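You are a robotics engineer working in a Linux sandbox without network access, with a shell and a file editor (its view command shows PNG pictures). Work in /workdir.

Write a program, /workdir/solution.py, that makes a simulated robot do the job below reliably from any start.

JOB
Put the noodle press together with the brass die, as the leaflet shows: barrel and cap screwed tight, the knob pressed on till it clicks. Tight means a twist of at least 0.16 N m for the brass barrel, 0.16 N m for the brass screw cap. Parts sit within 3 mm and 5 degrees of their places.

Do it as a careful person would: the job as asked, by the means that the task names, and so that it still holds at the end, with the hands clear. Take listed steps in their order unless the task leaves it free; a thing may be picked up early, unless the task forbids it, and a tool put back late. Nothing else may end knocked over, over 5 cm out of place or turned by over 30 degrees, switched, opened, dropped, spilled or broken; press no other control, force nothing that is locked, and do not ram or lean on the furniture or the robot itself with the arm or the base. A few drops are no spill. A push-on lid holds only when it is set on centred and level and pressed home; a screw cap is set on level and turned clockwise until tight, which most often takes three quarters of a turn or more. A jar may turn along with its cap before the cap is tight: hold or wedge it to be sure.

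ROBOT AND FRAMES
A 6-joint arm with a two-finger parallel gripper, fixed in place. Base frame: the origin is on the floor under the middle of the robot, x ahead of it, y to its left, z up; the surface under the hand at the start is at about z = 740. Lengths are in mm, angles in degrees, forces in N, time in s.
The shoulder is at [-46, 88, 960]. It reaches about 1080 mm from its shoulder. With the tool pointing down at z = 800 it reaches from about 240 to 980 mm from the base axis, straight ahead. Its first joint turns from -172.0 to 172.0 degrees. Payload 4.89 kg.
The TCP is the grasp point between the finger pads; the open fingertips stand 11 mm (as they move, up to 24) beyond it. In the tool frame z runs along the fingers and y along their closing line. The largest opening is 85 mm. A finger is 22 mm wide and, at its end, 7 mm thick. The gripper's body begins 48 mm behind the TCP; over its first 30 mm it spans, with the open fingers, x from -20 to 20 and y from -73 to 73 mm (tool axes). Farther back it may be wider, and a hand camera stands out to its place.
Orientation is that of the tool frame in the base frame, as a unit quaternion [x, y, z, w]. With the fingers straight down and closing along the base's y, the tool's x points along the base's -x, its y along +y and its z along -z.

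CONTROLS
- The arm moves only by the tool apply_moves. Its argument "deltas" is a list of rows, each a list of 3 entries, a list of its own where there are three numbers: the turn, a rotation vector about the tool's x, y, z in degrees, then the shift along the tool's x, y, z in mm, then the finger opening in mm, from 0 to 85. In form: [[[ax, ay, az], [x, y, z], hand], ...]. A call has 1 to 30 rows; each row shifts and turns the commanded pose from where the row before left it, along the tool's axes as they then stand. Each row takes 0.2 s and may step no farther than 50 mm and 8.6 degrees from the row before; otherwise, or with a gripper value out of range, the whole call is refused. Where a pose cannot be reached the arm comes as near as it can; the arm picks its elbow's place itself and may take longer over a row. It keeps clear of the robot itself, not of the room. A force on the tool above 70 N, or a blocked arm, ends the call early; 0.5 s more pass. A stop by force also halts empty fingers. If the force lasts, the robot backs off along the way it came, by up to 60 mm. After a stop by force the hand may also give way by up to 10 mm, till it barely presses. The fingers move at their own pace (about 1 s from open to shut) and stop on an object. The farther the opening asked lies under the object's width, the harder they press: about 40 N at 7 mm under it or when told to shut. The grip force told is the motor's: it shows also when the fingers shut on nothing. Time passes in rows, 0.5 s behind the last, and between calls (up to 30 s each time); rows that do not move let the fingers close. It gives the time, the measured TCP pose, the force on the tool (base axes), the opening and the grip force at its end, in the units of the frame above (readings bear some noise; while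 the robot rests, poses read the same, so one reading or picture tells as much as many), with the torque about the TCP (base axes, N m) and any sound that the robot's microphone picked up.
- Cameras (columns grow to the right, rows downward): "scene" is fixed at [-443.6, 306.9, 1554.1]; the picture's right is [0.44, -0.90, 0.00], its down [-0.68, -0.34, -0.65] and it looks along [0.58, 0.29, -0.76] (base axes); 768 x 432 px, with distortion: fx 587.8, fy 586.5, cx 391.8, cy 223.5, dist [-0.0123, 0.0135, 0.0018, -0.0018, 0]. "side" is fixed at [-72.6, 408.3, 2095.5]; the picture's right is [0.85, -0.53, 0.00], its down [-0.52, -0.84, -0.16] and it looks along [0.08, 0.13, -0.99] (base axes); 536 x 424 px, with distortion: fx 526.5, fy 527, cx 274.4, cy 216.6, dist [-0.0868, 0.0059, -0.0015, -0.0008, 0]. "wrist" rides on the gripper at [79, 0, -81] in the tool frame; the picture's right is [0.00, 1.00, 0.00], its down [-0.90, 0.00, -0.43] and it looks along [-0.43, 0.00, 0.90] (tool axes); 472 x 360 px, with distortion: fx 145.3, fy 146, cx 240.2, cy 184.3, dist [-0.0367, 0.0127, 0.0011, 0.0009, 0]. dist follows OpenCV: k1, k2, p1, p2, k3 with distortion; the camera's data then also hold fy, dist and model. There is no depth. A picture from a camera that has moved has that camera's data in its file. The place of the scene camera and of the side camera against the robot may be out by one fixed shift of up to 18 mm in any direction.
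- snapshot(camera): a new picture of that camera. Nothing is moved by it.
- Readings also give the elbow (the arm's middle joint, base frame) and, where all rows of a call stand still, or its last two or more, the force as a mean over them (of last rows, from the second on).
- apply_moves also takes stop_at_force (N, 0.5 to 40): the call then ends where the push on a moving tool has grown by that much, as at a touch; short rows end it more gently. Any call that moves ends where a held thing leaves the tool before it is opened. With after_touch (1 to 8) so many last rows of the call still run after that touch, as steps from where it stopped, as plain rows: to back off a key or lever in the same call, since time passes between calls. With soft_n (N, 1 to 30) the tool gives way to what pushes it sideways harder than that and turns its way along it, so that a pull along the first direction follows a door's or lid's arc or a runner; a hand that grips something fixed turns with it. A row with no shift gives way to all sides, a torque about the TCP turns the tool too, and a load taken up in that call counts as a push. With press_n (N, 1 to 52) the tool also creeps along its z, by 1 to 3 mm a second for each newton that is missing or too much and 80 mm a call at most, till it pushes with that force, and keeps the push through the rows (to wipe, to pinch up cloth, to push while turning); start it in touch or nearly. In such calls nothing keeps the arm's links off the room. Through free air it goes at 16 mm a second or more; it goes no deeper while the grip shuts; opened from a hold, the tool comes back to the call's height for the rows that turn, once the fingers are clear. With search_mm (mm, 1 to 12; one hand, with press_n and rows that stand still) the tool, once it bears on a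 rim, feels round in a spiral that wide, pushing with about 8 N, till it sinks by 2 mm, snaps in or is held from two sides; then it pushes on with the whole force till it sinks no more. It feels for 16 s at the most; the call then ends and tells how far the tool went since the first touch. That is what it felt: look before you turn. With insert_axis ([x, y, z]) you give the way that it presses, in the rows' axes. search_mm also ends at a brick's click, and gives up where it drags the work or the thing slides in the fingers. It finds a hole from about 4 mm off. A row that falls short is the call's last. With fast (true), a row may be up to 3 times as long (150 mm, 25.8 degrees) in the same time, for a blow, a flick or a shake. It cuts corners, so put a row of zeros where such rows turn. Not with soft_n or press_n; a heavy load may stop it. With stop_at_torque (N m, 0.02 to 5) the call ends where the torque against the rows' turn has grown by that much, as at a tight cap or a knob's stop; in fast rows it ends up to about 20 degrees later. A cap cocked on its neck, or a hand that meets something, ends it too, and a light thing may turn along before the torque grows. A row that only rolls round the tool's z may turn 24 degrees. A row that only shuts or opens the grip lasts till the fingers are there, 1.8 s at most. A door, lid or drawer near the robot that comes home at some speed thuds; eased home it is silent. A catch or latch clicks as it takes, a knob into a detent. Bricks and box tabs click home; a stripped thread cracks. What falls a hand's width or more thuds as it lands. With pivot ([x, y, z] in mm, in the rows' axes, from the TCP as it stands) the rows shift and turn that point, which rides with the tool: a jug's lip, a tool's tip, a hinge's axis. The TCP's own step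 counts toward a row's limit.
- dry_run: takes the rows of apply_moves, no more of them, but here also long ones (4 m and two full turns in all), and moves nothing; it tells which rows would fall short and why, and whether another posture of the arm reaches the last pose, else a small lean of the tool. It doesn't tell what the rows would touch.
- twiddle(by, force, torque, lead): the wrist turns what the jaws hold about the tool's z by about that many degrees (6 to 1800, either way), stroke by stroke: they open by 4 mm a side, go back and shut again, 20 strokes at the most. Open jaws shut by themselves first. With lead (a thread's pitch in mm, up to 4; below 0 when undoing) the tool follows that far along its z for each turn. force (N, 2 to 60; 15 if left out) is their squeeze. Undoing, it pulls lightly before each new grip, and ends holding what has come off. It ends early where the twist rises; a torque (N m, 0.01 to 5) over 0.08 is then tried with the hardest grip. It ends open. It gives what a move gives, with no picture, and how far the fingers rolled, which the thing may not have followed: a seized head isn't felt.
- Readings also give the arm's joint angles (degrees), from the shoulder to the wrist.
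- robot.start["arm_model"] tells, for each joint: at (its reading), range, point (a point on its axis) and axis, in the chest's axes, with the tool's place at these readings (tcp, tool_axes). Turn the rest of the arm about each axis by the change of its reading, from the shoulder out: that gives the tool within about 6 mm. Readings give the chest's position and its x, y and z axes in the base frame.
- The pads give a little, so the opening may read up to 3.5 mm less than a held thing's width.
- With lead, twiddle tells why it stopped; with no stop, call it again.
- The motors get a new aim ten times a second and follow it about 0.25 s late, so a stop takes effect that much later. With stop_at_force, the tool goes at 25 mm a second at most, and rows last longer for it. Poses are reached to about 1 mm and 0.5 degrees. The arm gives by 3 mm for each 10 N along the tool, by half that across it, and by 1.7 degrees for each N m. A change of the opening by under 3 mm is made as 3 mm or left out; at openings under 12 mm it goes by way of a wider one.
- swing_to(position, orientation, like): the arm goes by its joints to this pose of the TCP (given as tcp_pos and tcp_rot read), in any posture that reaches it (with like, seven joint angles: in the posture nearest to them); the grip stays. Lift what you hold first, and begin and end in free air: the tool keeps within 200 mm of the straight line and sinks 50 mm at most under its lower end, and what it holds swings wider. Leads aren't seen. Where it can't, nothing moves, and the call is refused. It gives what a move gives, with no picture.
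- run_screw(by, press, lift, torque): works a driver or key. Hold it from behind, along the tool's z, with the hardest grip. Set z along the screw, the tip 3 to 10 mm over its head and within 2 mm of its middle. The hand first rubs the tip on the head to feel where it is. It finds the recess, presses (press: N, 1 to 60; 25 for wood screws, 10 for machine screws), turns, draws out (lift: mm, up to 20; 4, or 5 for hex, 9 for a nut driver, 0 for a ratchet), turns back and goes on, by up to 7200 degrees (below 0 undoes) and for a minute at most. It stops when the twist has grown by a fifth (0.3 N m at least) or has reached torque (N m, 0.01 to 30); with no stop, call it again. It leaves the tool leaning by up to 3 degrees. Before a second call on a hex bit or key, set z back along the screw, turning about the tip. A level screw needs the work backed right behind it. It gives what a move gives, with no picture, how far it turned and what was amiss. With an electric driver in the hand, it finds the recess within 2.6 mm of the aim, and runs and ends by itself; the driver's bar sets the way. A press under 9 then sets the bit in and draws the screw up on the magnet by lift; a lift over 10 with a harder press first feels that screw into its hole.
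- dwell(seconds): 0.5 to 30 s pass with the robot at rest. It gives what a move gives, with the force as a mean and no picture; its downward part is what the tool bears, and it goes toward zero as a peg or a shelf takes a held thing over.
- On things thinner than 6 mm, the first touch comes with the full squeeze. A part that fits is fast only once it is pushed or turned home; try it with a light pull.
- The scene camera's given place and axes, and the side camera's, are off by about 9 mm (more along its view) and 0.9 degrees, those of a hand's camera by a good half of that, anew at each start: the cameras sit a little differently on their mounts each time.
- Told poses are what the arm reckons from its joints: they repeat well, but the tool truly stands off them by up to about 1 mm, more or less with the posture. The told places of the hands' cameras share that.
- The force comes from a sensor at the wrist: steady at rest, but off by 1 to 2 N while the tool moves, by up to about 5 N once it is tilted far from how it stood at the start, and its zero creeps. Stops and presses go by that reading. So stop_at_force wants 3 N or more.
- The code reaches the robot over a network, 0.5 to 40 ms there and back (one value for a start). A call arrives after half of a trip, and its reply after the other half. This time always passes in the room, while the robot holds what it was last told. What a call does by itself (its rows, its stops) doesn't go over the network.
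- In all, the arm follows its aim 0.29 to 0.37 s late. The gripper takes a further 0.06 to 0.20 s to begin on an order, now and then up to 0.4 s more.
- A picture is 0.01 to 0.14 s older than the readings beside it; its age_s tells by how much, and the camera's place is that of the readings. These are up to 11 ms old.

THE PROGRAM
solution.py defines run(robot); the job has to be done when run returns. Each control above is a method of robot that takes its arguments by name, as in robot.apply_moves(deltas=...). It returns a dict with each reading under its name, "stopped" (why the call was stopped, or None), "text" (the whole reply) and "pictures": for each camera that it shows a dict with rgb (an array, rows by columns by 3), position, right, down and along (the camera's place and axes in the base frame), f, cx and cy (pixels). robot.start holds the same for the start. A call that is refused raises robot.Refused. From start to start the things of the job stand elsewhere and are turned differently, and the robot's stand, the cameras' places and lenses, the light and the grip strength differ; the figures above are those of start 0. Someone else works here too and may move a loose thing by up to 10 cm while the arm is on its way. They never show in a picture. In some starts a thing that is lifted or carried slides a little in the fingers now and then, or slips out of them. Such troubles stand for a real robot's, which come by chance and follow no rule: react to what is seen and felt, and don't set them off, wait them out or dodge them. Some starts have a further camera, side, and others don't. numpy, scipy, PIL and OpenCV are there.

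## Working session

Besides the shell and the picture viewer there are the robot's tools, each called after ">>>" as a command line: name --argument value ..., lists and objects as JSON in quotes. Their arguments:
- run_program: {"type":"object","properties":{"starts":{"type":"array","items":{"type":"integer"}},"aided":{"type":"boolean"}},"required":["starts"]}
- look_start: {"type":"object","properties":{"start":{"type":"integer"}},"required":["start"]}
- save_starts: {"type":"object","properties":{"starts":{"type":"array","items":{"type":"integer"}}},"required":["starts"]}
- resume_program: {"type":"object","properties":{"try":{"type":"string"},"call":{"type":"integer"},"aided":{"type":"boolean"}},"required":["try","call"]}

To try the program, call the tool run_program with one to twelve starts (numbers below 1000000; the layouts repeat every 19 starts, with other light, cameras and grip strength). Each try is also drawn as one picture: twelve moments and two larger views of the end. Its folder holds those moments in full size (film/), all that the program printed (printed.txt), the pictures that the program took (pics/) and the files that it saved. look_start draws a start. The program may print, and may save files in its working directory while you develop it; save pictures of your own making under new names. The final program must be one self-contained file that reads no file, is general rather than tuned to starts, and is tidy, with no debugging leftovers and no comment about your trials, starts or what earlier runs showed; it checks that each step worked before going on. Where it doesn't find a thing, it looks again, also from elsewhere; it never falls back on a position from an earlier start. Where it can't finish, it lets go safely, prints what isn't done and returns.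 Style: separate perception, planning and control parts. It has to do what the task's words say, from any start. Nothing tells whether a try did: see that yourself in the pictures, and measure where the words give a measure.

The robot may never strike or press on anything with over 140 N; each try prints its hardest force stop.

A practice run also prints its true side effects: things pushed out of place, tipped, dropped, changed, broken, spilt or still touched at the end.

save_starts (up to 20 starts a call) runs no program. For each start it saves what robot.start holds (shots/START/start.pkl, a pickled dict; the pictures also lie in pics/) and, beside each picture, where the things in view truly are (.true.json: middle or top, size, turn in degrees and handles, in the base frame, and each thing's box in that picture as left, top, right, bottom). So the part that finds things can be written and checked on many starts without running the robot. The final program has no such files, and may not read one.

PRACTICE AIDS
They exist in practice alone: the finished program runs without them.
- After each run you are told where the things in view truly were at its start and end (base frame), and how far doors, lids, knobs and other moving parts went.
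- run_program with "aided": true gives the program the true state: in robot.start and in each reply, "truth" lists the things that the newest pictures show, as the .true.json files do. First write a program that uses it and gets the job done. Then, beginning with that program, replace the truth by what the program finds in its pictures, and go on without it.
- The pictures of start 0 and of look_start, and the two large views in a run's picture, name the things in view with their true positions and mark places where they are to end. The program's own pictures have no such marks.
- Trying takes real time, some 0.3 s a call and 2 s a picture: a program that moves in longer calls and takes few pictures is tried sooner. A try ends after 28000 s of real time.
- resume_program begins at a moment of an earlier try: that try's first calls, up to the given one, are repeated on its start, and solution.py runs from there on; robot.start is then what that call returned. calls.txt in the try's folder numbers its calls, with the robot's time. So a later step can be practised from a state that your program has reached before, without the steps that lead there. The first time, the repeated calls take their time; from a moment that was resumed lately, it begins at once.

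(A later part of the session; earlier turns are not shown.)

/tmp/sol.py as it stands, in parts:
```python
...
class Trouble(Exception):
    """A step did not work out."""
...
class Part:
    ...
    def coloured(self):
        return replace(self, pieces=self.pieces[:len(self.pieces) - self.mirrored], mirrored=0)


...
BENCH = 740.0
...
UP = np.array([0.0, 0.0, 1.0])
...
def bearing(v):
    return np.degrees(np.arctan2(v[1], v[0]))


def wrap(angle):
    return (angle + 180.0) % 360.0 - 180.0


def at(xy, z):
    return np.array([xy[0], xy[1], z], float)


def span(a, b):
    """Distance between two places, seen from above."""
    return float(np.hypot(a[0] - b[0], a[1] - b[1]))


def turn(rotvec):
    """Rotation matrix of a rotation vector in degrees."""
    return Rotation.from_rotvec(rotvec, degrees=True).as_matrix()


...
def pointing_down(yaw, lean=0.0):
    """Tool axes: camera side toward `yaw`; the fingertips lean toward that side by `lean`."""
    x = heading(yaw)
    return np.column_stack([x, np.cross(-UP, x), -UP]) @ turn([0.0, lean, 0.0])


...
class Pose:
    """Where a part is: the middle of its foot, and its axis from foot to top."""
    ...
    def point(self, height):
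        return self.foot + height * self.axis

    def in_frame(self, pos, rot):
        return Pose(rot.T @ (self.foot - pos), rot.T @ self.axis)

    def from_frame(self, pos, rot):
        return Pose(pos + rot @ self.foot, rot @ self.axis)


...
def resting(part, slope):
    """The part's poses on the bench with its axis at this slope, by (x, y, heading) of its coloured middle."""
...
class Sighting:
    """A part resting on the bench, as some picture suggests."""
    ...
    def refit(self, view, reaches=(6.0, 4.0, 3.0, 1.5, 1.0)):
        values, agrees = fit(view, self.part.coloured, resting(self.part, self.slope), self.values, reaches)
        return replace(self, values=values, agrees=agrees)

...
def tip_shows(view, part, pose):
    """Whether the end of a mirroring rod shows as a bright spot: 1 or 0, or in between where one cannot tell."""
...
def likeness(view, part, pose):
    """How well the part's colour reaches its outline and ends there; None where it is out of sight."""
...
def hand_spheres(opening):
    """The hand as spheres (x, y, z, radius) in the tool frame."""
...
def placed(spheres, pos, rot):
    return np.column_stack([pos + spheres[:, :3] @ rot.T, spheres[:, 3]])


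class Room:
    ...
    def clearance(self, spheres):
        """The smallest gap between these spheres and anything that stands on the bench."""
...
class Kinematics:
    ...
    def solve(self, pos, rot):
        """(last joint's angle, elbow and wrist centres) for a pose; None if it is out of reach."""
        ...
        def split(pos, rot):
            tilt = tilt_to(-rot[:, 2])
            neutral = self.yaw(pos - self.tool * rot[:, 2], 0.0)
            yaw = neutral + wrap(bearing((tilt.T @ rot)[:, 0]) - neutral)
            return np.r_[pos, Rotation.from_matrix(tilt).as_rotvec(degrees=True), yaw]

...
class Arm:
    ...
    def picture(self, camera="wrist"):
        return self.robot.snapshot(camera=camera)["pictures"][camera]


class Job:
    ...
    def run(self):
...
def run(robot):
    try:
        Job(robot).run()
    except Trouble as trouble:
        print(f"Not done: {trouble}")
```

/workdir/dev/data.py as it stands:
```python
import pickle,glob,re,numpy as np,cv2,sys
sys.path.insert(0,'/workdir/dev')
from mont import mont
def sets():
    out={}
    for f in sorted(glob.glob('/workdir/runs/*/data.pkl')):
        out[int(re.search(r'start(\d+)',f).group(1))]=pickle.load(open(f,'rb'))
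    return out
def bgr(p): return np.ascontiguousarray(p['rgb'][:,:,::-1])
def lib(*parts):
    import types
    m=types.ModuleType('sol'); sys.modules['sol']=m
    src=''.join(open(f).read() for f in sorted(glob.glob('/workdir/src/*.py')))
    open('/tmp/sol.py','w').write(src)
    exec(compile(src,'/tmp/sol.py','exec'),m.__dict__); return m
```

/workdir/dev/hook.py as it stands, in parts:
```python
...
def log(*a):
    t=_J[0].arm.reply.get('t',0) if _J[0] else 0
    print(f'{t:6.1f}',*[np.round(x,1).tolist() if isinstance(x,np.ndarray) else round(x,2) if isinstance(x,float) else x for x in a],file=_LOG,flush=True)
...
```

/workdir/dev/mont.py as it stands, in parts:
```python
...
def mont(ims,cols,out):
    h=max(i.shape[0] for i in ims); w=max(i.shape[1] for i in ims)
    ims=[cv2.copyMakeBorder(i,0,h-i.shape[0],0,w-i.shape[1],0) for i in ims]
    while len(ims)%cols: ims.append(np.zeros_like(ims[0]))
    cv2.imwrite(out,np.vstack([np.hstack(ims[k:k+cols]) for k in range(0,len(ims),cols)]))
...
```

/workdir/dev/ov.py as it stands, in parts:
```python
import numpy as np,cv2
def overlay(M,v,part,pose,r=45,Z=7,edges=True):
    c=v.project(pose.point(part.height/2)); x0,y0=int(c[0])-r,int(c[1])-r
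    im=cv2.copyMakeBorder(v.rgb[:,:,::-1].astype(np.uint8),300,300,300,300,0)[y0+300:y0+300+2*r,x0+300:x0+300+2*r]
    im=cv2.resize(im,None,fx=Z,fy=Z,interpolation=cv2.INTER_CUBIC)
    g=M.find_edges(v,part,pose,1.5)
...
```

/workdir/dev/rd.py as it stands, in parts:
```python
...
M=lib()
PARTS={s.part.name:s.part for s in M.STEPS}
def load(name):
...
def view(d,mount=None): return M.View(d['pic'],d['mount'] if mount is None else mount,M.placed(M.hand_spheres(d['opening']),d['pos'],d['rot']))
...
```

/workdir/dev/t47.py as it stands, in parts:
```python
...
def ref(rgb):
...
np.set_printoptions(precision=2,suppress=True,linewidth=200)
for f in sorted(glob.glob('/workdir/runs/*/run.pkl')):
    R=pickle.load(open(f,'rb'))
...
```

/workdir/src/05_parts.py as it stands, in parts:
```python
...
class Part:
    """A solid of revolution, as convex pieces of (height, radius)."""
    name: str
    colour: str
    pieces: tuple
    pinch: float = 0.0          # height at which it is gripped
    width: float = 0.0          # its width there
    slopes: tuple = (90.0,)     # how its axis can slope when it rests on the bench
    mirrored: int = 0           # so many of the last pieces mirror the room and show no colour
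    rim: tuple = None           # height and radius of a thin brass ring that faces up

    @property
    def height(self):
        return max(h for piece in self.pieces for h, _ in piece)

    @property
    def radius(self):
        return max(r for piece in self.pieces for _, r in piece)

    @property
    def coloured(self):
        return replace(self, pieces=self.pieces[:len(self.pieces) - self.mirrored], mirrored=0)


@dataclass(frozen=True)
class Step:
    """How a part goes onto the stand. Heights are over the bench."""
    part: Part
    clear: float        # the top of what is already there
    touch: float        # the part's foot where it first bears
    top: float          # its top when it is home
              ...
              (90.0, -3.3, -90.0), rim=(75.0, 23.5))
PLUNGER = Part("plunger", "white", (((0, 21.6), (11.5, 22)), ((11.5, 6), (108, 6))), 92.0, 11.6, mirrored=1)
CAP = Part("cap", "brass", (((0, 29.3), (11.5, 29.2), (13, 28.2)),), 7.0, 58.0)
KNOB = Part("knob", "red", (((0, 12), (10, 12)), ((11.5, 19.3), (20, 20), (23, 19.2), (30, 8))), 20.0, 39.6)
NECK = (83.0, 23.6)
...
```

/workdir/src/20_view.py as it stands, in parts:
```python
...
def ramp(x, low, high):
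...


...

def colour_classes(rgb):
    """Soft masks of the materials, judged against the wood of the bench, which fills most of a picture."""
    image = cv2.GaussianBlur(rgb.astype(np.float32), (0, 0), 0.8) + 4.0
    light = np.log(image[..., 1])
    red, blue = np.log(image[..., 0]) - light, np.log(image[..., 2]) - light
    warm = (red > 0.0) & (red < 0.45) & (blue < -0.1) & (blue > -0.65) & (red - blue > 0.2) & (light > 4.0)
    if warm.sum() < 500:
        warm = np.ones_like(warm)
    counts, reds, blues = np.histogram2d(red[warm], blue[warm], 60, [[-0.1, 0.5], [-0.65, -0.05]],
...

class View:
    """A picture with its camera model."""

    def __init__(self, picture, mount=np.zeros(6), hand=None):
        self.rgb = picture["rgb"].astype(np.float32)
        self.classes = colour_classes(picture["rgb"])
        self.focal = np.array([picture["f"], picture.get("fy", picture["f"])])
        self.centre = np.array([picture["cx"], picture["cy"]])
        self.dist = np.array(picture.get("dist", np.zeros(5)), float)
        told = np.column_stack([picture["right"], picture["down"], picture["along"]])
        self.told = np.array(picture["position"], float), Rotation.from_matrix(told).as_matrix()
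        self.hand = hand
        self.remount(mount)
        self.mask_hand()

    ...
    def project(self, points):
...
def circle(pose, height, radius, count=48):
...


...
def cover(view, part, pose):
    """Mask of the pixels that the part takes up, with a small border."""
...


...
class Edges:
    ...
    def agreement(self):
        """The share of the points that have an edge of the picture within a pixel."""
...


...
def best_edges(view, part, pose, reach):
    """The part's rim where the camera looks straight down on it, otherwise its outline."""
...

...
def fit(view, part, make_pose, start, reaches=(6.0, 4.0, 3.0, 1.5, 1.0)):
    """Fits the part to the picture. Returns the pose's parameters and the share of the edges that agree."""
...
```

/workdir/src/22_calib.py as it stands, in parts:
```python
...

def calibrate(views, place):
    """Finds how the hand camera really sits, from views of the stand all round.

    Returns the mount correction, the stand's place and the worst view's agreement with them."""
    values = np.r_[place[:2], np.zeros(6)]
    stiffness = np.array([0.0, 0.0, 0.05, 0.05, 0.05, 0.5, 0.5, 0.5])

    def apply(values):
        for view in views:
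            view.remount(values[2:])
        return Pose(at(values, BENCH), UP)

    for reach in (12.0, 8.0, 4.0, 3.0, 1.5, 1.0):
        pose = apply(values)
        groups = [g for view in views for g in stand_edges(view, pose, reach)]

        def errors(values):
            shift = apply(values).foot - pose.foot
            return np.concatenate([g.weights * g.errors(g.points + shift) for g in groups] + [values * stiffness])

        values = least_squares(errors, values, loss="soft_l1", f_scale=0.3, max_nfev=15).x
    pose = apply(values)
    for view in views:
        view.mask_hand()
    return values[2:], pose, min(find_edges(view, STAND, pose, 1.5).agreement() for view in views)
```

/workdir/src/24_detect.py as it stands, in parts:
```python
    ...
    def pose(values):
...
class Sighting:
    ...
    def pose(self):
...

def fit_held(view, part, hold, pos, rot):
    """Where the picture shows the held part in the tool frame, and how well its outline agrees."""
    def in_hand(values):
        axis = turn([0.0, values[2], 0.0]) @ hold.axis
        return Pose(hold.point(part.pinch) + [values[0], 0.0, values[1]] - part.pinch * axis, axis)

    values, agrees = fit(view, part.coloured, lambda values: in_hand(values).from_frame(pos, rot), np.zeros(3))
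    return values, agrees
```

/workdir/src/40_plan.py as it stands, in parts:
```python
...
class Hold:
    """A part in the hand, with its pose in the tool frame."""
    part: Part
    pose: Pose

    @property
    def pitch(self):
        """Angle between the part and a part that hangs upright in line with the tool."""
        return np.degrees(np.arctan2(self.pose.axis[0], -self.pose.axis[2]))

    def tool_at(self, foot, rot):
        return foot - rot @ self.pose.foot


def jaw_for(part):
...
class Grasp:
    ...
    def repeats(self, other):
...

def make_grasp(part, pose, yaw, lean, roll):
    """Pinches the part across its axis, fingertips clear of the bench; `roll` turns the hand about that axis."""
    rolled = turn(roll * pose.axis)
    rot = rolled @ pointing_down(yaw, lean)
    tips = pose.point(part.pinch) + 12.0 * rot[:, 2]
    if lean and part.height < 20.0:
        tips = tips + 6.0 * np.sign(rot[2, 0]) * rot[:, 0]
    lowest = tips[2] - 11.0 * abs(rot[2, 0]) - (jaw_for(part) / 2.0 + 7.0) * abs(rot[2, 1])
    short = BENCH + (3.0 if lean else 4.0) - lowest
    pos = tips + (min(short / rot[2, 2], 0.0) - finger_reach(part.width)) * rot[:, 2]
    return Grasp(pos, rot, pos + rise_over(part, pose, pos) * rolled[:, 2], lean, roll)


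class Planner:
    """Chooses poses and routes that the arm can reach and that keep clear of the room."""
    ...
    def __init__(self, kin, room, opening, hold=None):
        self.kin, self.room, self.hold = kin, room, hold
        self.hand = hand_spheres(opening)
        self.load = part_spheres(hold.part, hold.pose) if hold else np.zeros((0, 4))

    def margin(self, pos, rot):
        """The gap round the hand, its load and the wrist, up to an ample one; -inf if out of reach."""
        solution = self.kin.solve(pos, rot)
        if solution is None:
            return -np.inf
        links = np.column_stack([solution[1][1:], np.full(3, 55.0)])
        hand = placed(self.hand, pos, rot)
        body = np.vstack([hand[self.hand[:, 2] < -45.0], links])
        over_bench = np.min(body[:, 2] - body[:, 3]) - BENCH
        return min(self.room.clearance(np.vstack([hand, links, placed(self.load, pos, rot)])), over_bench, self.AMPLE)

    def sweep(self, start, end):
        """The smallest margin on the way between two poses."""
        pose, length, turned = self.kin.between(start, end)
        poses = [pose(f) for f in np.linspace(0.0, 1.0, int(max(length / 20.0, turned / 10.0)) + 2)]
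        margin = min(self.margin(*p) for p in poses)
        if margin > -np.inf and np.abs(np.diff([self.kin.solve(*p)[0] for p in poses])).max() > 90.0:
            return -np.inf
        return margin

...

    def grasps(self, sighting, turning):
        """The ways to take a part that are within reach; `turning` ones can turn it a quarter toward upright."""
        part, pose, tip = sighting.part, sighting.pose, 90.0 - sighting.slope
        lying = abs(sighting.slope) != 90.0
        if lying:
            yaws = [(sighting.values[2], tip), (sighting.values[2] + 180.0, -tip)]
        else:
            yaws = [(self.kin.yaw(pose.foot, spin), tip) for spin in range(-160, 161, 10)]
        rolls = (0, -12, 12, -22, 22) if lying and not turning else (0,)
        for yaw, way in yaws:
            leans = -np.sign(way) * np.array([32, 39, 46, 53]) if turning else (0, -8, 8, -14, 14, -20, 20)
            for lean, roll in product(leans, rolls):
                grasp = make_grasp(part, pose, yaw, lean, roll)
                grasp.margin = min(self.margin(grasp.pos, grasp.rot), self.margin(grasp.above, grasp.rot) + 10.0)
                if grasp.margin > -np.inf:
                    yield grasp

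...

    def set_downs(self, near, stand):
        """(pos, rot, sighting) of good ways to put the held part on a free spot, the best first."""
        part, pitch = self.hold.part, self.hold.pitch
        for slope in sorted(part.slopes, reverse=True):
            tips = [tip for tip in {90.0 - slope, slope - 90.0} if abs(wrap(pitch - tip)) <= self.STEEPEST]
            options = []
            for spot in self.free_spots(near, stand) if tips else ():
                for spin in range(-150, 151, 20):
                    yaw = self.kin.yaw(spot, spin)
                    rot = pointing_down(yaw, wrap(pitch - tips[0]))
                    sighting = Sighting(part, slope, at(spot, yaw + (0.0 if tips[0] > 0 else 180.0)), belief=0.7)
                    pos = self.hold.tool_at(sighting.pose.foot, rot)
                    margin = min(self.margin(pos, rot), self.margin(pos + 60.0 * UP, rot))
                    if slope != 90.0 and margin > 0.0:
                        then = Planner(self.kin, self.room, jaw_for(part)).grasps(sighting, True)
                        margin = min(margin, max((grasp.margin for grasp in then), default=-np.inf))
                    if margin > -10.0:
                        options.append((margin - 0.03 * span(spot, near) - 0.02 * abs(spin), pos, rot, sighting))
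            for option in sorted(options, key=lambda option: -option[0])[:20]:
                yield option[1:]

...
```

```bash
cd /workdir/dev && grep -v "twiddle\|stop_at_force" ../runs/013_start45/log.txt | cut -c1-200; cat > t50.py <<'E'
from rd import *
N={'brass die':'brass noodle die','barrel':'brass barrel','plunger':'plunger','cap':'brass screw cap','knob':'red knob'}
R=load('013_start45'); ims=[]
for i,d in enumerate(R['D']):
    if d['hold']:
        part=PARTS[d['hold'][0]]; P=M.Pose(*d['hold'][1:]).from_frame(d['pos'],d['rot']); t=d['truth'][N[part.name]]
        e=d['rot'].T@(np.array(t['centre'])-P.point(part.height/2)); print(i,part.name,np.round(e,1),t['tilt'],t['yaw'],d['opening'])
        if part.name in('plunger','knob'): ims.append(cv2.resize(bgr(d['pic'])[130:290,170:310],None,fx=2,fy=2,interpolation=cv2.INTER_CUBIC))
mont(ims,6,'/workdir/v/a.png')
E
python3 t50.py
```

```text
  28.7 get_bearings #17 p8 [-0.5, -3.0, -1.7, -0.2, -0.1, 0.0] [81.8, 741.8, 740.0] ([82.0, 742.0, 781.0], 0, -23.0) {'stand': ([82.0, 742.0, 0.0], 90.0, 0.98), 'knob': ([234.0, 654.0, 0.0], 90.0, 0.9
  36.6 locate #19 p9 brass die 90.0 [10.8, 531.2, 0.0] 1.0 ([11.0, 531.0, 745.0], 0, -21.0)
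  45.1    held p11 [0.3, 1.3, -1.5] 0.96
  46.3 pick #26 p11 43.2 [0.1, -0.0, 26.4] pitch -0.0 spin 20.4
  51.3    held p12 [-0.2, 1.9, -1.3] 0.96
  54.2    held p13 [6.1, -8.4, 12.5] 0.74
  54.2 bring #31 p13 [81.6, 741.7, 740.0] ([82.0, 742.0, 781.0], 0, -23.0) held ([81.0, 742.0, 838.0], 0, -3.0)
  57.5 insert #32 p13 79.2 [81.7, 742.5, 845.6]
  70.0    # 40 apply_moves {'press_n': 15.0} [81.4, 741.6, 852.0] F [-0.8, -3.9, 13.8] Tz 0.01 o 0.0  []
  76.2 press_home #43 p13 brass die 87.7 88.0
  79.6 locate #46 p14 barrel -3.3 [109.2, 570.1, 224.7] 0.97 ([109.0, 570.0, 768.0], 93, -135.0)
  90.9    held p16 [1.8, 0.0, 1.2] 0.94
  93.3 pick #53 p16 50.9 [-45.5, -0.0, 33.8] pitch 61.37 spin 31.2
 106.2 set_down #58 p16 [98.8, 563.7, 851.6] 90.0 [95.2, 557.2, 422.5]
 110.7 locate #61 p17 barrel 90.0 [95.2, 557.1, 422.5] 0.92 ([95.0, 557.0, 777.0], 0, 64.0)
 119.2    held p19 [1.9, -0.2, -1.3] 0.92
 121.4 pick #68 p19 50.6 [-0.1, 0.0, 61.5] pitch -0.07 spin -0.2
 126.3    held p20 [2.2, 0.2, -2.0] 0.95
 129.1    held p21 [2.4, -0.3, -2.0] 0.8
 129.1 bring #73 p21 [82.0, 741.9, 740.0] ([82.0, 742.0, 781.0], 0, -23.0) held ([82.0, 743.0, 875.0], 0, 69.0)
 132.3 insert #74 p21 83.0 [82.0, 741.4, 884.5]
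 239.4 press_home #84 p21 barrel 152.9 153.0
 243.3 locate #87 p22 plunger 90.0 [248.2, 740.8, 0.0] 1.0 ([248.0, 741.0, 794.0], 0, -52.0)
 251.3    held p24 [-25.2, 3.2, 15.4] 0.9
 253.3 pick #94 p24 12.2 [0.7, -0.0, 103.9] pitch -0.06 spin -0.3
 258.0    held p25 [6.3, 2.5, -4.3] 0.84
 260.7    held p26 [7.3, 2.0, -4.3] 0.94
 260.7 bring #99 p26 [81.8, 742.6, 740.0] ([82.0, 742.0, 781.0], 0, -27.0) held ([82.0, 743.0, 955.0], 0, -40.0)
 271.1 insert #101 p26 90.0 [82.0, 742.6, 933.9]
 285.2    # 109 apply_moves {'press_n': 15.0} [82.2, 742.7, 960.1] F [-0.5, -2.7, 15.7] Tz 0.02 o 0.0  []
 291.6 press_home #112 p26 plunger 195.7 196.0
 296.7 locate #115 p27 cap 90.0 [295.0, 545.3, 0.0] 1.0 ([295.0, 545.0, 747.0], 0, -80.0)
 304.8    held p29 [0.8, 0.7, -1.7] 0.96
 306.7 pick #122 p29 57.6 [0.2, 0.0, 23.4] pitch -0.0 spin 0.2
 312.6    held p30 [0.5, 0.9, -1.6] 0.98
 315.3    held p31 [0.6, 1.2, -2.4] 0.88
 315.3 bring #127 p31 [82.0, 742.4, 740.0] ([82.0, 742.0, 781.0], 0, -27.0) held ([82.0, 743.0, 953.0], 0, -56.0)
 323.6 insert #129 p31 150.3 [82.0, 742.4, 913.7]
 432.8 press_home #139 p31 cap 159.2 159.0
 437.4 locate #142 p32 knob 90.0 [234.9, 653.3, 0.0] 1.0 ([235.0, 653.0, 755.0], 0, -26.0)
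 445.7    held p34 [0.1, 1.0, -5.5] 0.91
 447.6 pick #149 p34 39.7 [0.4, 0.0, 30.6] pitch -0.1 spin 0.1
 452.5    held p35 [0.5, -0.2, 0.9] 0.98
 454.9    held p36 [1.7, -2.9, 2.6] 0.93
 454.9 bring #154 p36 [81.5, 742.1, 740.0] ([81.0, 742.0, 781.0], 0, -28.0) held ([82.0, 742.0, 962.0], 5, -7.0)
 458.8 insert #155 p36 185.7 [82.6, 742.7, 956.3]
 471.0    # 163 apply_moves {'press_n': 52.0} [81.9, 742.6, 977.8] F [-1.8, -6.9, 51.8] Tz 0.03 o 0.0  ['heard: snap']
 477.3 press_home #166 p36 knob 214.2 214.0
 479.2 cpu 11.9
11 brass die [ 0.6  0.4 -0.2] 0 -21.0 43.2
12 brass die [ 0.2 -0.1 -0.4] 0 -3.0 43.2
13 brass die [-0.   0.3 -0.6] 0 -3.0 43.2
16 barrel [-0.8  0.1 -0.4] 93 -160.0 50.9
19 barrel [ 0.2  0.3 -0.7] 0 64.0 50.6
20 barrel [-0.2  0.6 -0.4] 0 69.0 50.6
21 barrel [-0.5  0.8 -0. ] 0 69.0 50.6
24 plunger [-0.   0.1  0. ] 0 -52.0 12.2
25 plunger [-0.4  0.9  2.5] 0 -40.0 12.2
26 plunger [-0.4  0.4  1.6] 0 -40.0 12.2
29 cap [ 0.2  0.5 -0.5] 0 -80.0 57.6
30 cap [0.1 0.4 0.2] 0 -56.0 57.6
31 cap [-0.1  0.2 -0.3] 0 -56.0 57.6
34 knob [ 0.3  0.7 -0. ] 0 -26.0 39.7
35 knob [-0.2  0.6  0.7] 0 -12.0 39.7
36 knob [-0.3  0.  -0.7] 5 -7.0 39.7
```

View /workdir/v/a.png

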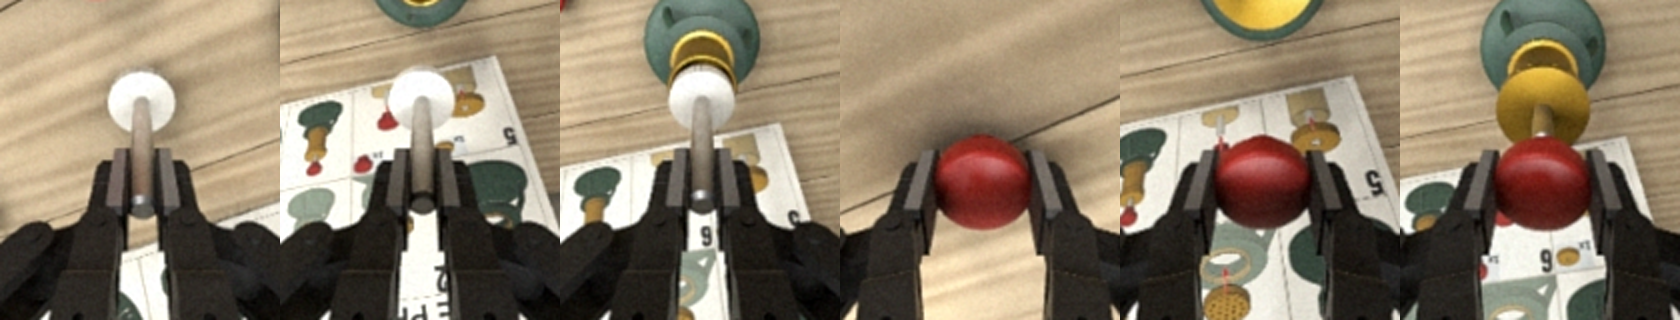

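```bash
cd /workdir/dev && cat > t51.py <<'E'
from rd import *
ims=[]
for n in ('013_start45','013_start38','013_start46','013_start42'):
    R=load(n); ims.append(bgr({'rgb':np.array(R['start']['pictures']['scene']['rgb'])}))
    if n=='013_start45': print([(t['name'],t.get('centre'),t.get('size'),t.get('tilt')) for t in R['start']['truth']])
mont(ims,2,'/workdir/v/a.png')
E
python3 t51.py
```

```text
[('press stand', [82.0, 742.0, 781.0], [136.0, 136.0, 83.0], 0), ('brass noodle die', [11.0, 531.0, 745.0], [44.0, 44.0, 10.0], 0), ('plunger', [248.0, 741.0, 794.0], [44.0, 44.0, 108.0], 0), ('brass barrel', [109.0, 570.0, 768.0], [58.0, 58.0, 75.0], 93), ('brass screw cap', [295.0, 545.0, 747.0], [58.0, 58.0, 14.0], 0), ('red knob', [235.0, 653.0, 755.0], [40.0, 40.0, 30.0], 0), ('steel ribbon die', [-120.0, 695.0, 745.0], [44.0, 44.0, 10.0], 0)]
```

View /workdir/v/a.png

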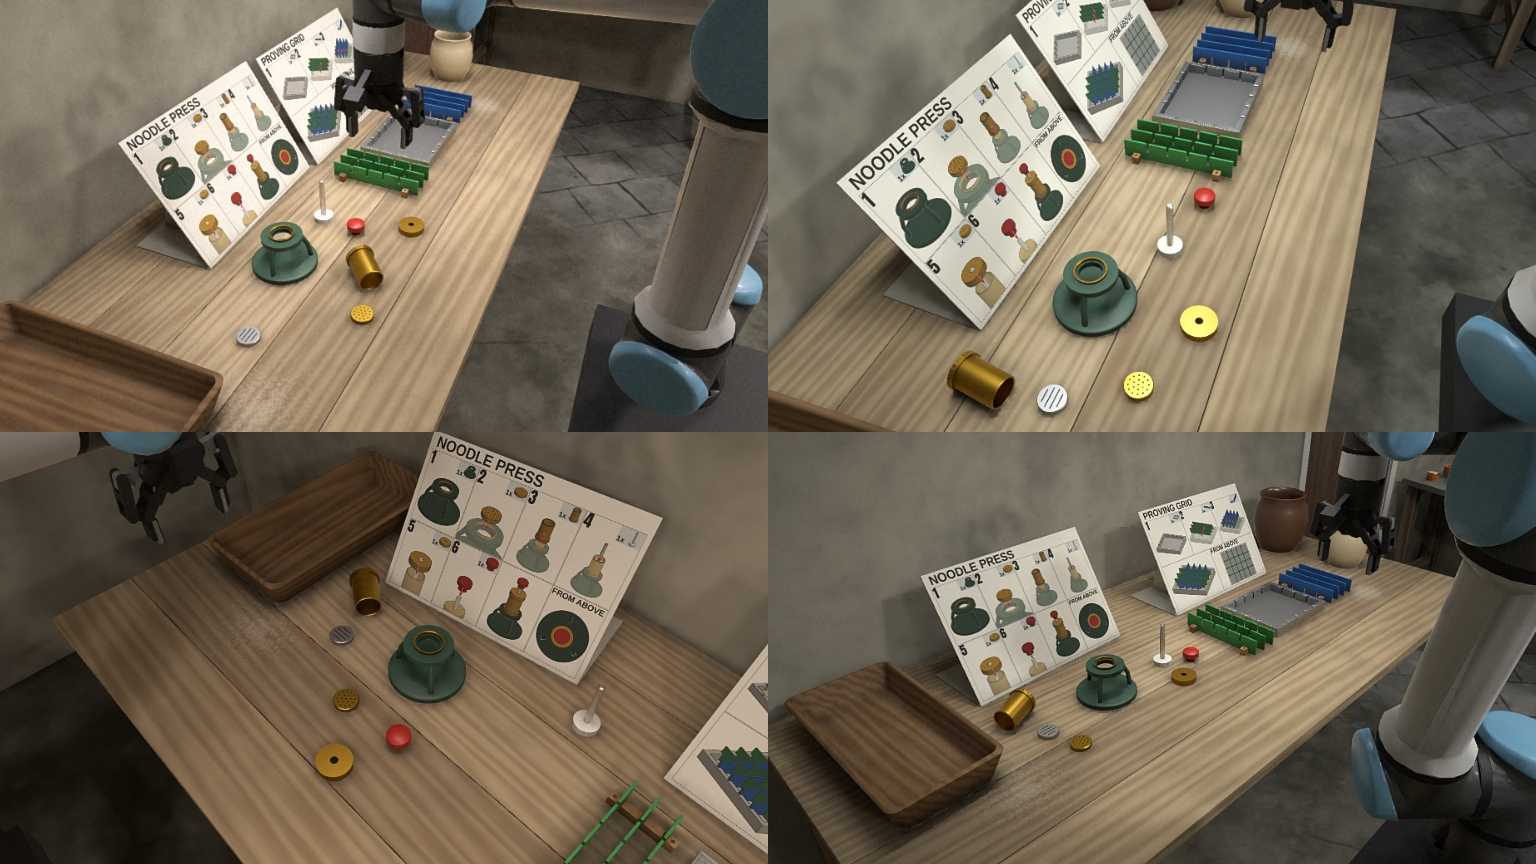

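```bash
cd /workdir/dev && cat > t52.py <<'E'
from rd import *
from ov import overlay
ims=[]
for n in sorted(glob.glob('/workdir/runs/*/run.pkl')):
    n=n.split('/')[-2]; R=load(n)
    for i,d in enumerate(R['D']):
        if d['name'].endswith('pick') and not d['hold']:
            c=d['truth']['plunger']['centre']
            if M.span(c,d['pos'])>10: continue
            v=view(d); s=M.Sighting(M.PLUNGER,90.,np.array([*d['pos'][:2],0.])); r=s.refit(v)
            l=M.likeness(v,M.PLUNGER,s.pose)
            print(n,i,round(l,2),round(float(M.tip_shows(v,M.PLUNGER,s.pose)),2),round(M.span(r.values,s.values),1),round(r.agrees,2))
            if len(ims)<3 or l<.5: ims.append(cv2.resize(np.hstack([bgr(d['pic'])[130:230,205:275],cv2.cvtColor((v.classes['white']*255).astype(np.uint8),8)[130:230,205:275]]),None,fx=2.5,fy=2.5,interpolation=cv2.INTER_CUBIC))
mont(ims,4,'/workdir/v/a.png')
E
python3 t52.py
```

```text
012_start3 22 0.94 1.0 1.1 0.91
012_start31 23 0.82 0.85 1.9 0.93
013_start29 28 0.37 0.15 1.1 0.82
013_start29 32 0.44 0.26 0.3 0.8
013_start38 35 0.77 0.77 1.4 0.93
013_start39 26 0.91 1.0 0.7 0.91
013_start40 25 0.79 0.8 1.5 0.93
013_start42 26 0.92 1.0 0.9 0.91
013_start43 26 0.81 0.91 1.7 0.91
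013_start44 23 0.43 0.24 1.2 0.78
013_start45 23 0.92 1.0 0.9 0.93
013_start47 28 0.53 0.4 1.7 0.89
013_start47 31 0.35 0.11 1.0 0.87
013_start47 40 0.44 0.24 1.2 0.91
013_start47 42 0.52 0.37 1.1 0.91
```

View /workdir/v/a.png

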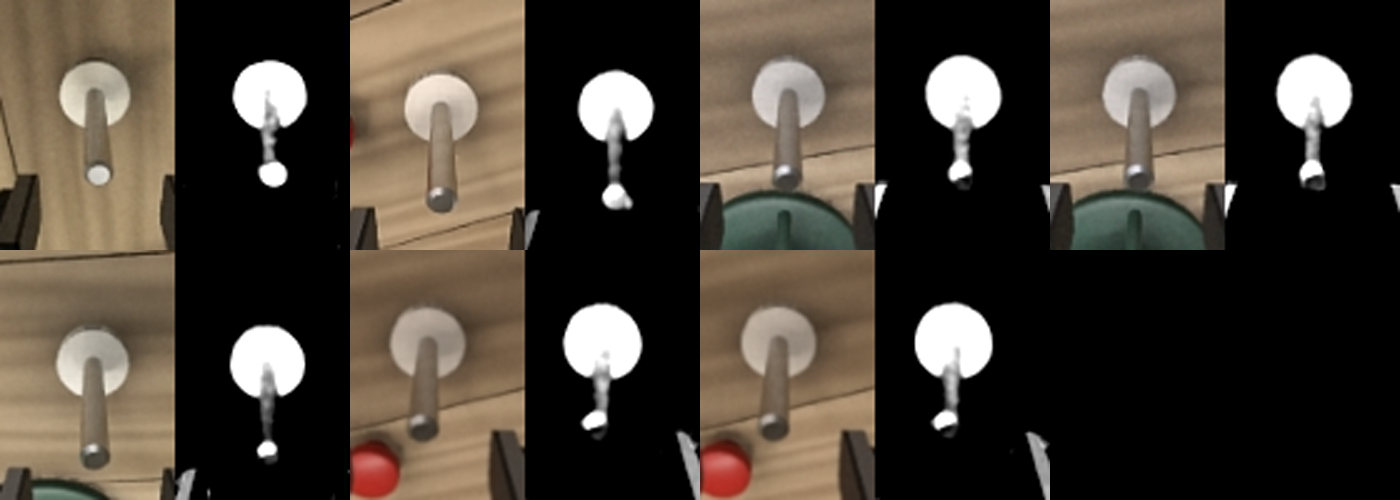

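```bash
cd /workdir && cp -r src dev/src_013 && python3 - <<'E'
import re
def sub(f,a,b):
    s=open(f).read(); assert a in s,(f,a); open(f,'w').write(s.replace(a,b,1))
f='src/05_parts.py'
sub(f,'''    pinch: float = 0.0          # height at which it is gripped
    width: float = 0.0          # its width there
    slopes: tuple = (90.0,)     # how its axis can slope when it rests on the bench
''','''    pinch: float = 0.0          # height at which it is gripped
    width: float = 0.0          # its width there
    slopes: tuple = (90.0,)     # how its axis can slope when it rests on the bench
    side_pinch: float = None    # another height at which to grip it when it has toppled
''')
sub(f,'''        return replace(self, pieces=self.pieces[:len(self.pieces) - self.mirrored], mirrored=0)
''','''        return replace(self, pieces=self.pieces[:len(self.pieces) - self.mirrored], mirrored=0)

    def pinch_at(self, slope):
        return self.side_pinch if self.side_pinch and slope != 90.0 else self.pinch

    def next_slope(self, slope):
        """The most upright rest that one turn of the wrist can bring it to."""
        return max(other for other in self.slopes if other - slope < 105.0)
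''')
sub(f,'''92.0, 11.6, mirrored=1)''','''92.0, 11.6,
               (90.0, -9.4), side_pinch=60.0, mirrored=1)''')
sub(f,'''KNOB = Part("knob", "red", (((0, 12), (10, 12)), ((11.5, 19.3), (20, 20), (23, 19.2), (30, 8))), 20.0, 39.6)''',
'''KNOB = Part("knob", "red", (((0, 12), (15, 12)), ((15, 20), (25, 19.2), (28, 13), (30, 4))), 20.0, 39.6,
            (90.0, 28.0, -5.7, -90.0))''')
f='src/20_view.py'
s=open(f).read()
a=s.index('def colour_classes'); b=s.index('class View')
s=s[:a]+'''def tints(rgb):
    """The picture as log brightness, and as log red and log blue against green."""
    red, green, blue = np.log(cv2.GaussianBlur(rgb.astype(np.float32), (0, 0), 0.8) + 4.0).transpose(2, 0, 1)
    return green, red - green, blue - green


def wood_tint(rgb, where=None):
    """The commonest warm tint among these pixels, or among the bright ones of the picture: that of the bench."""
    light, red, blue = tints(rgb)
    warm = (red > 0.0) & (red < 0.45) & (blue < -0.1) & (blue > -0.65) & (red - blue > 0.2) & (light > 3.5)
    weights = warm * (np.exp(2.0 * light) if where is None else where) + 1e-9
    counts, reds, blues = np.histogram2d(red.ravel(), blue.ravel(), 60, [[-0.1, 0.5], [-0.65, -0.05]],
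                                         weights=weights.ravel())
    i, j = np.unravel_index(ndimage.gaussian_filter(counts, 2.0).argmax(), counts.shape)
    return reds[i] + 0.005, blues[j] + 0.005


def colour_classes(rgb, tint):
    """Soft masks of the materials, judged against the wood of the bench, which has about this tint."""
    light, red, blue = tints(rgb)
    off = np.hypot(red - tint[0], blue - tint[1]) + (light < 4.0)
    typical = off <= max(0.06, np.percentile(off, 1.0))
    u, v = red - np.median(red[typical]), blue - np.median(blue[typical])
    level = light - np.median(light[typical])
    glare = ramp(light - np.percentile(light, 99.95), -0.128, -0.062) * ramp(level, 0.2, 0.3) * ramp(-u, 0.04, 0.09)
    yellow = ramp(0.6 * ramp(level, 0.2, 1.2) - v, 0.24, 0.46) * ramp(-v, 0.0, 0.08)
    yellow *= ramp(u, -0.3, -0.2) * ramp(-u, -0.7, -0.5)
    classes = {
        "brass": np.maximum(yellow, glare * (0.6 + 0.4 * ramp(-v, -0.1, 0.0))),
        "red": ramp(u, 0.2, 0.45) * ramp(v, -0.35, -0.2),
        "green": ramp(-u, 0.14, 0.26) * ramp(v, -0.3, -0.15) * ramp(-v, -0.4, -0.3) * ramp(level, -1.5, -1.1),
        "white": ramp(v, 0.05, 0.12) * ramp(u, -0.26, -0.2) * ramp(-u, -0.05, 0.0) * ramp(level, -0.7, -0.4),
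        "wood": ramp(-np.hypot(u / 0.8, v), -0.11, -0.07) * ramp(level, -1.1, -0.8) * (1.0 - glare),
    }
    return {name: mask.astype(np.float32) for name, mask in classes.items()}


'''+s[b:]
s=s.replace('''    def __init__(self, picture, mount=np.zeros(6), hand=None):
        self.rgb = picture["rgb"].astype(np.float32)
        self.classes = colour_classes(picture["rgb"])
''','''    def __init__(self, picture, mount=np.zeros(6), hand=None, tint=None):
        self.rgb = np.asarray(picture["rgb"], np.float32)
        self.classes = colour_classes(self.rgb, tint or wood_tint(self.rgb))
''')
open(f,'w').write(s)
f='src/22_calib.py'
sub(f,'def calibrate(views, place):','''def tint_round(view, place):
    """The tint of the bench, taken close round the stand."""
    patch = Part("bench", "wood", (((0, 130), (1, 130)),))
    return wood_tint(view.rgb, cover(view, patch, Pose(place, UP)) * view.clear)


def calibrate(views, place):''')
E
cd dev && cat > t53.py <<'E'
from rd import *
np.set_printoptions(precision=2,suppress=True,linewidth=200)
for f in sorted(glob.glob('/workdir/runs/*/run.pkl')):
    R=pickle.load(open(f,'rb')); D=[d for d in R['D'] if d['cam']=='wrist']
    c=M.at(D[0]['truth']['press stand']['centre'],740)
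    print(f.split('/')[-2],np.array([M.tint_round(view(d),c+10) for d in D[1:7]]).ravel())
E
python3 t53.py
```

```text
012_start29 [ 0.14 -0.18  0.14 -0.18  0.14 -0.18  0.14 -0.18  0.14 -0.18  0.14 -0.18]
012_start3 [ 0.14 -0.27  0.14 -0.28  0.14 -0.28  0.14 -0.28  0.14 -0.29  0.14 -0.27]
012_start31 [ 0.18 -0.24  0.18 -0.23  0.18 -0.24  0.18 -0.24  0.19 -0.24  0.18 -0.24]
013_start29 [ 0.14 -0.18  0.14 -0.18  0.14 -0.18  0.14 -0.18  0.14 -0.18  0.14 -0.18]
013_start38 [ 0.14 -0.26  0.14 -0.24  0.14 -0.26  0.14 -0.24  0.14 -0.26  0.14 -0.24]
013_start39 [ 0.14 -0.22  0.14 -0.21  0.14 -0.22  0.14 -0.21  0.14 -0.22  0.14 -0.21]
013_start40 [ 0.11 -0.21  0.11 -0.21  0.12 -0.22  0.11 -0.21  0.12 -0.23  0.11 -0.21]
013_start42 [ 0.17 -0.27  0.17 -0.26  0.17 -0.27  0.17 -0.27  0.18 -0.27  0.17 -0.26]
013_start43 [ 0.11 -0.16  0.11 -0.15  0.11 -0.16  0.11 -0.15  0.11 -0.16  0.11 -0.15]
013_start44 [ 0.14 -0.23  0.14 -0.23  0.14 -0.23  0.12 -0.23  0.14 -0.24  0.12 -0.23]
013_start45 [ 0.11 -0.21  0.11 -0.2   0.12 -0.22  0.11 -0.21  0.12 -0.22  0.11 -0.21]
013_start46 [ 0.2  -0.29  0.2  -0.28  0.21 -0.29  0.21 -0.29  0.2  -0.29  0.2  -0.29]
013_start47 [ 0.19 -0.28  0.19 -0.27  0.19 -0.27  0.19 -0.27  0.19 -0.27  0.19 -0.27]
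```

```bash
cd /workdir && python3 - <<'E'
def sub(f,a,b):
    s=open(f).read(); assert a in s,(f,a); open(f,'w').write(s.replace(a,b,1))
def cut(f,a,b,new):
    s=open(f).read(); i=s.index(a); j=s.index(b,i) if b else len(s); open(f,'w').write(s[:i]+new+s[j:])
f='src/20_view.py'
cut(f,'    warm = (red > 0.0)','def colour_classes','''    weights = (red - blue > 0.2) * np.exp(2.0 * light) if where is None else (red - blue > 0.05) * where
    counts, reds, blues = np.histogram2d(red.ravel(), blue.ravel(), (60, 70), [[-0.1, 0.5], [-0.65, 0.05]],
                                         weights=(weights * (light > 3.5)).ravel())
    i, j = np.unravel_index(ndimage.gaussian_filter(counts, 2.0).argmax(), counts.shape)
    return reds[i] + 0.005, blues[j] + 0.005


''')
f='src/24_detect.py'
cut(f,'def fit_held',None,'''def fit_held(view, part, pose, side, start):
    """Fits a held part that may have slid down by some mm and tipped by some degrees about the closing line `side`.

    Returns these two numbers, and by how many pixels its outline has clearly moved from `start`."""
    def slid(values):
        axis = turn(values[1] * side) @ pose.axis
        return Pose(pose.point(part.pinch) - values[0] * UP - part.pinch * axis, axis)

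    values, agrees = fit(view, part.coloured, slid, start, (10.0, 6.0, 4.0, 3.0, 1.5, 1.0))
    if agrees < max(0.65, best_edges(view, part.coloured, slid(start), 1.5).agreement() + 0.2):
        return values, 0.0
    before, after = (view.project(np.vstack([circle(slid(v), h, part.radius, 8) for h in (0.0, part.coloured.height)]))
                     for v in (start, values))
    return values, float(np.linalg.norm(after - before, axis=1).max())


''')
E
cat > dev/held.py <<'E'
from rd import *
N={'brass die':'brass noodle die','barrel':'brass barrel','plunger':'plunger','cap':'brass screw cap','knob':'red knob'}
pat=sys.argv[1] if len(sys.argv)>1 else '*'
for f in sorted(glob.glob(f'/workdir/runs/{pat}/run.pkl')):
    R=pickle.load(open(f,'rb')); out=[]
    for i,d in enumerate(R['D']):
        if not d['hold']: continue
        part=PARTS[d['hold'][0]]; P=M.Pose(*d['hold'][1:]).from_frame(d['pos'],d['rot']); v=view(d)
        if 'pick' in d['name']: ref,m=M.fit_held(v,part,P,d['rot'][:,1],np.zeros(2)); out.append(f"| {part.name[-4:]} {ref[0]:.0f},{ref[1]:.0f}")
        else:
            r,m=M.fit_held(v,part,P,d['rot'][:,1],ref); r=r-ref; out.append(f"({r[0]:.0f},{r[1]:.0f})"+(f" *p{i} {m:.1f}" if m else ''))
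    print(f.split('/')[-2][-2:],*out)
E
cd dev; python3 held.py
```

```text
29 |  die 3,-3 (-1,1) (-2,5)
t3 |  die 0,1 (0,-1) (0,-1) | rrel 3,2 (-2,-1) (-1,-1) | nger 6,-2 (-1,0) (-6,3) *p25 1.7 | cap 2,-3 (0,-2) (0,-2) | knob 3,-4 (-0,2) (-0,5)
31 |  die 2,-3 (-0,0) (-0,1) | rrel -5,-9 | rrel 1,1 (-0,-0) (-0,-0) | nger 7,-3 (-7,4) (-8,4) *p26 2.2 | cap 2,-4 (0,0) (1,-0) | knob 2,-3 (-0,2) (0,1)
29 |  die 1,-1 (0,0) (-1,5) | rrel 2,1 | rrel -3,-7 | rrel 1,1 (0,-0) (1,2) *p26 1.8 | nger -0,0 (-45,9) (-1,0) | cap 2,-4 (0,1) (0,-0) | knob 2,-3 (-0,2) (0,-0)
38 |  die 2,-2 (1,0) (-0,2) | rrel 1,-0 | rrel 1,0 | rrel -2,-4 | rrel 1,1 | rrel 1,1 (1,0) (0,1) | nger 0,0 (-2,1) (-1,0) | cap 2,-3 (0,2) (1,0) *p43 1.3 | knob 2,-1
39 |  die 1,-2 (-0,1) (-1,4) | rrel 4,1 | rrel 3,-1 | rrel 1,1 (0,-0) (-0,1) | nger 4,-2 (1,-0) (-5,3) | cap 2,-4 (0,0) (0,-0) | knob 3,-3 (1,0) *p38 1.3 (1,2)
40 |  die 3,-5 |  die 1,-1 (1,-1) (-0,2) | rrel 1,1 (-0,-0) (-1,1) | nger 5,-3 (-0,-0) (-7,3) *p28 2.2 | cap 1,-3 (0,-0) (1,-2) | knob 2,-1 (-0,1) (-1,1)
42 |  die 1,1 (0,-0) (-0,2) | rrel -2,9 | rrel 3,-2 | rrel 1,1 (1,0) (0,1) | nger 4,-2 (0,-0) (-5,3) | cap 2,-5 (0,-0) (1,-2) | knob 2,-1 (0,3) (1,-0)
43 |  die 2,-2 (-1,4) (-1,2) | rrel 1,-0 | rrel -5,-8 | rrel 1,1 (-0,-0) (0,-0) | nger 5,-2 (-10,2) (0,0) | cap 2,-4 (-0,1) (-0,0) | knob 2,-4 (-0,6) (-0,3)
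44 |  die 1,-1 (0,0) (-0,-1) | rrel 2,-0 | rrel 1,0 (0,1) (0,1) | nger -1,1 (0,-0) (-0,0) | cap 2,-3 (-0,0) (-0,1) | knob 2,-2
45 |  die 2,-2 (-0,1) (-1,5) | rrel 2,0 | rrel 1,1 (1,-0) (0,-0) | nger 6,-3 (-4,3) (-4,3) *p26 2.6 | cap 2,-4 (-0,1) (0,-1) | knob 3,-3 (-0,3) (-1,1)
46
47 |  die -0,1 (0,0) (-1,3) | rrel 2,0 | rrel -6,-8 | rrel 0,1 (1,-1) (0,-0) | nger 0,-0 (-2,1) (-1,1) | cap 1,-3 (2,-1) *p49 1.9 (2,-1) *p50 2.3 | knob 1,-1 (-0,1) (1,-0)
```

```bash
cd /workdir && python3 - <<'E'
def sub(f,a,b):
    s=open(f).read(); assert a in s,(f,a); open(f,'w').write(s.replace(a,b,1))
def cut(f,a,b,new):
    s=open(f).read(); i=s.index(a); j=s.index(b,i) if b else len(s); open(f,'w').write(s[:i]+new+s[j:])
f='src/40_plan.py'
sub(f,'''    """A part in the hand, with its pose in the tool frame."""
    part: Part
    pose: Pose
''','''    """A part in the hand, with its pose in the tool frame and how the camera saw it when it was gripped."""
    part: Part
    pose: Pose
    seen: np.ndarray = None
''')
cut(f,'def make_grasp','    if lean and part.height','''def make_grasp(sighting, yaw, lean, roll):
    """Pinches the part across its axis, fingertips clear of the bench; `roll` turns the hand about that axis."""
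    part, pose = sighting.part, sighting.pose
    rolled = turn(roll * pose.axis)
    rot = rolled @ pointing_down(yaw, lean)
    tips = pose.point(part.pinch_at(sighting.slope)) + 12.0 * rot[:, 2]
''')
sub(f,'''        self.hand = hand_spheres(opening)
''','''        self.hand = hand_spheres(opening)
        self.body = self.hand[self.hand[:, 2] < -45.0]
''')
cut(f,'    def margin(','    def sweep','''    @staticmethod
    def over_bench(spheres):
        """The margin to the bench itself, whose height is known better than anything else."""
        gap = np.min(spheres[:, 2] - spheres[:, 3]) - BENCH
        return gap + 8.0 if gap > 4.0 else -np.inf

    def margin(self, pos, rot):
        """The gap round the hand, its load and the wrist, up to an ample one; -inf if out of reach."""
        solution = self.kin.solve(pos, rot)
        if solution is None:
            return -np.inf
        links = np.column_stack([solution[1][1:], np.full(3, 55.0)])
        everything = np.vstack([placed(self.hand, pos, rot), placed(self.load, pos, rot), links])
        return min(self.room.clearance(everything), self.over_bench(placed(self.body, pos, rot)), self.AMPLE)

''')
cut(f,'    def grasps(','    def set_downs','''    def yaws(self, sighting):
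        """Yaws at which the fingers close across the part, each with the way (1 or -1) to lean to stand it up."""
        if abs(sighting.slope) != 90.0:
            return [(sighting.values[2], 1.0), (sighting.values[2] + 180.0, -1.0)]
        ways = (1.0,) if sighting.slope > 0.0 else (1.0, -1.0)
        return list(product((self.kin.yaw(sighting.values, spin) for spin in range(-160, 161, 10)), ways))

    def rated(self, grasp, limit=np.inf):
        grasp.margin = min(self.margin(grasp.pos, grasp.rot), self.margin(grasp.above, grasp.rot) + 10.0, limit)
        return grasp

    def plain_grasps(self, sighting):
        """The ways to take a part from about straight above."""
        rolls = (0,) if abs(sighting.slope) == 90.0 else (0, -12, 12, -22, 22)
        for yaw, lean, roll in product({yaw for yaw, _ in self.yaws(sighting)}, (0, -8, 8, -14, 14, -20, 20), rolls):
            yield self.rated(make_grasp(sighting, yaw, lean, roll))

    def turning_grasps(self, sighting):
        """The leaning ways to take a toppled part, so that it can be set down in its next rest toward upright."""
        slope = sighting.part.next_slope(sighting.slope)
        then, swing = resting(sighting.part, slope)(np.zeros(3)), slope - sighting.slope
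        for (yaw, way), lean in product(self.yaws(sighting), np.arange(swing - 58.0, 58.1, 4.0)):
            grasp = make_grasp(sighting, yaw, -way * lean, 0)
            rot = pointing_down(0.0, way * (swing - lean))
            held = sighting.pose.in_frame(grasp.pos, grasp.rot)
            yield self.rated(grasp, self.over_bench(placed(self.body, then.foot - rot @ held.foot, rot)))

    def grasp(self, sighting, yaw_now, failed, must_turn):
        """The best way to take a part: one that can stand it up, if that is needed and there is room."""
        def worth(grasp):
            return grasp.margin - 20.0 * sum(grasp.repeats(other) for other in failed)

        def score(grasp, best_lean, strictness):
            return worth(grasp) - strictness * (abs(abs(grasp.lean) - best_lean) + abs(grasp.roll)) \\
                - 0.02 * abs(wrap(bearing(grasp.rot[:, 0]) - yaw_now))

        swing = sighting.part.next_slope(sighting.slope) - sighting.slope
        if swing:
            turning = max(self.turning_grasps(sighting), key=lambda g: score(g, swing / 2.0, 0.2))
            if worth(turning) > (0.0 if must_turn else 8.0):
                return turning
        best = max(self.plain_grasps(sighting), key=lambda g: score(g, 0.0, 0.3 if swing else 2.5))
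        if best.margin == -np.inf:
            raise Trouble(f"the {sighting.part.name} is out of reach")
        return best

''')
sub(f,'''                        then = Planner(self.kin, self.room, jaw_for(part)).grasps(sighting, True)
                        margin = min(margin, max((grasp.margin for grasp in then), default=-np.inf))
''','''                        then = Planner(self.kin, self.room, jaw_for(part)).turning_grasps(sighting)
                        margin = min(margin, max(grasp.margin for grasp in then))
''')
E
grep -n "set_down\|pick\|locate" runs/013_start38/log.txt | head -20 | cut -c1-200
```

```text
2:  38.1 locate #19 p9 brass die 90.0 [-111.1, 538.6, 0.0] 0.93 ([-111.0, 538.0, 745.0], 0, 77.0)
4:  47.2 pick #26 p11 44.1 [0.6, -0.0, 26.2] pitch -0.24 spin 0.1
14:  81.1 locate #46 p14 barrel -3.3 [-186.4, 743.1, 261.6] 0.96 ([-186.0, 743.0, 768.0], 93, -98.0)
16:  96.6 pick #53 p16 50.9 [51.9, -0.0, 6.4] pitch -93.54 spin -162.8
18: 114.7 set_down #58 p16 [-219.1, 740.3, 834.2] -3.3 [-228.6, 728.4, 411.8]
19: 119.6 locate #61 p17 barrel -3.3 [-230.6, 730.5, 51.5] 0.94 ([-230.0, 730.0, 768.0], 93, 110.0)
21: 132.7 pick #68 p19 50.5 [52.1, -0.0, 9.8] pitch -93.4 spin 47.0
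23: 150.5 set_down #74 p19 [-207.1, 539.3, 834.2] -3.3 [-201.6, 525.9, 473.3]
24: 154.4 locate #77 p20 barrel -3.3 [-201.0, 526.3, 473.6] 0.95 ([-201.0, 526.0, 768.0], 93, -163.0)
26: 167.4 pick #84 p22 50.5 [45.6, -0.0, 34.4] pitch -61.12 spin -6.8
28: 180.9 set_down #89 p22 [-201.8, 540.3, 851.2] 90.0 [-209.2, 544.3, 513.6]
29: 186.4 locate #92 p23 barrel 90.0 [-209.0, 544.1, 513.6] 1.0 ([-209.0, 544.0, 777.0], 0, -53.0)
32: 197.6 pick #99 p25 TROUBLE a move fell short (stopped in row 7: the held thing left the tool; the commanded pose is now the measured one)
35: 210.4 locate #107 p27 barrel 90.0 [-206.0, 551.6, 0.0] 1.0 ([-206.0, 551.0, 777.0], 0, -48.0)
36: 214.1 pick #110 p28 TROUBLE the barrel is not where it was seen
38: 219.0 locate #115 p29 barrel 90.0 [-191.0, 499.3, 0.0] 1.0 ([-191.0, 499.0, 777.0], 0, -49.0)
40: 230.0 pick #122 p31 50.5 [-0.0, -0.0, 61.2] pitch -0.02 spin -0.2
50: 353.3 locate #141 p34 plunger 90.0 [154.5, 582.2, 0.0] 1.0 ([154.0, 582.0, 794.0], 0, 55.0)
52: 363.4 pick #148 p36 12.2 [0.3, 0.0, 104.5] pitch -0.0 spin 0.0
61: 406.5 locate #169 p39 cap 90.0 [18.6, 487.7, 0.0] 1.0 ([18.0, 487.0, 747.0], 0, 57.0)
```

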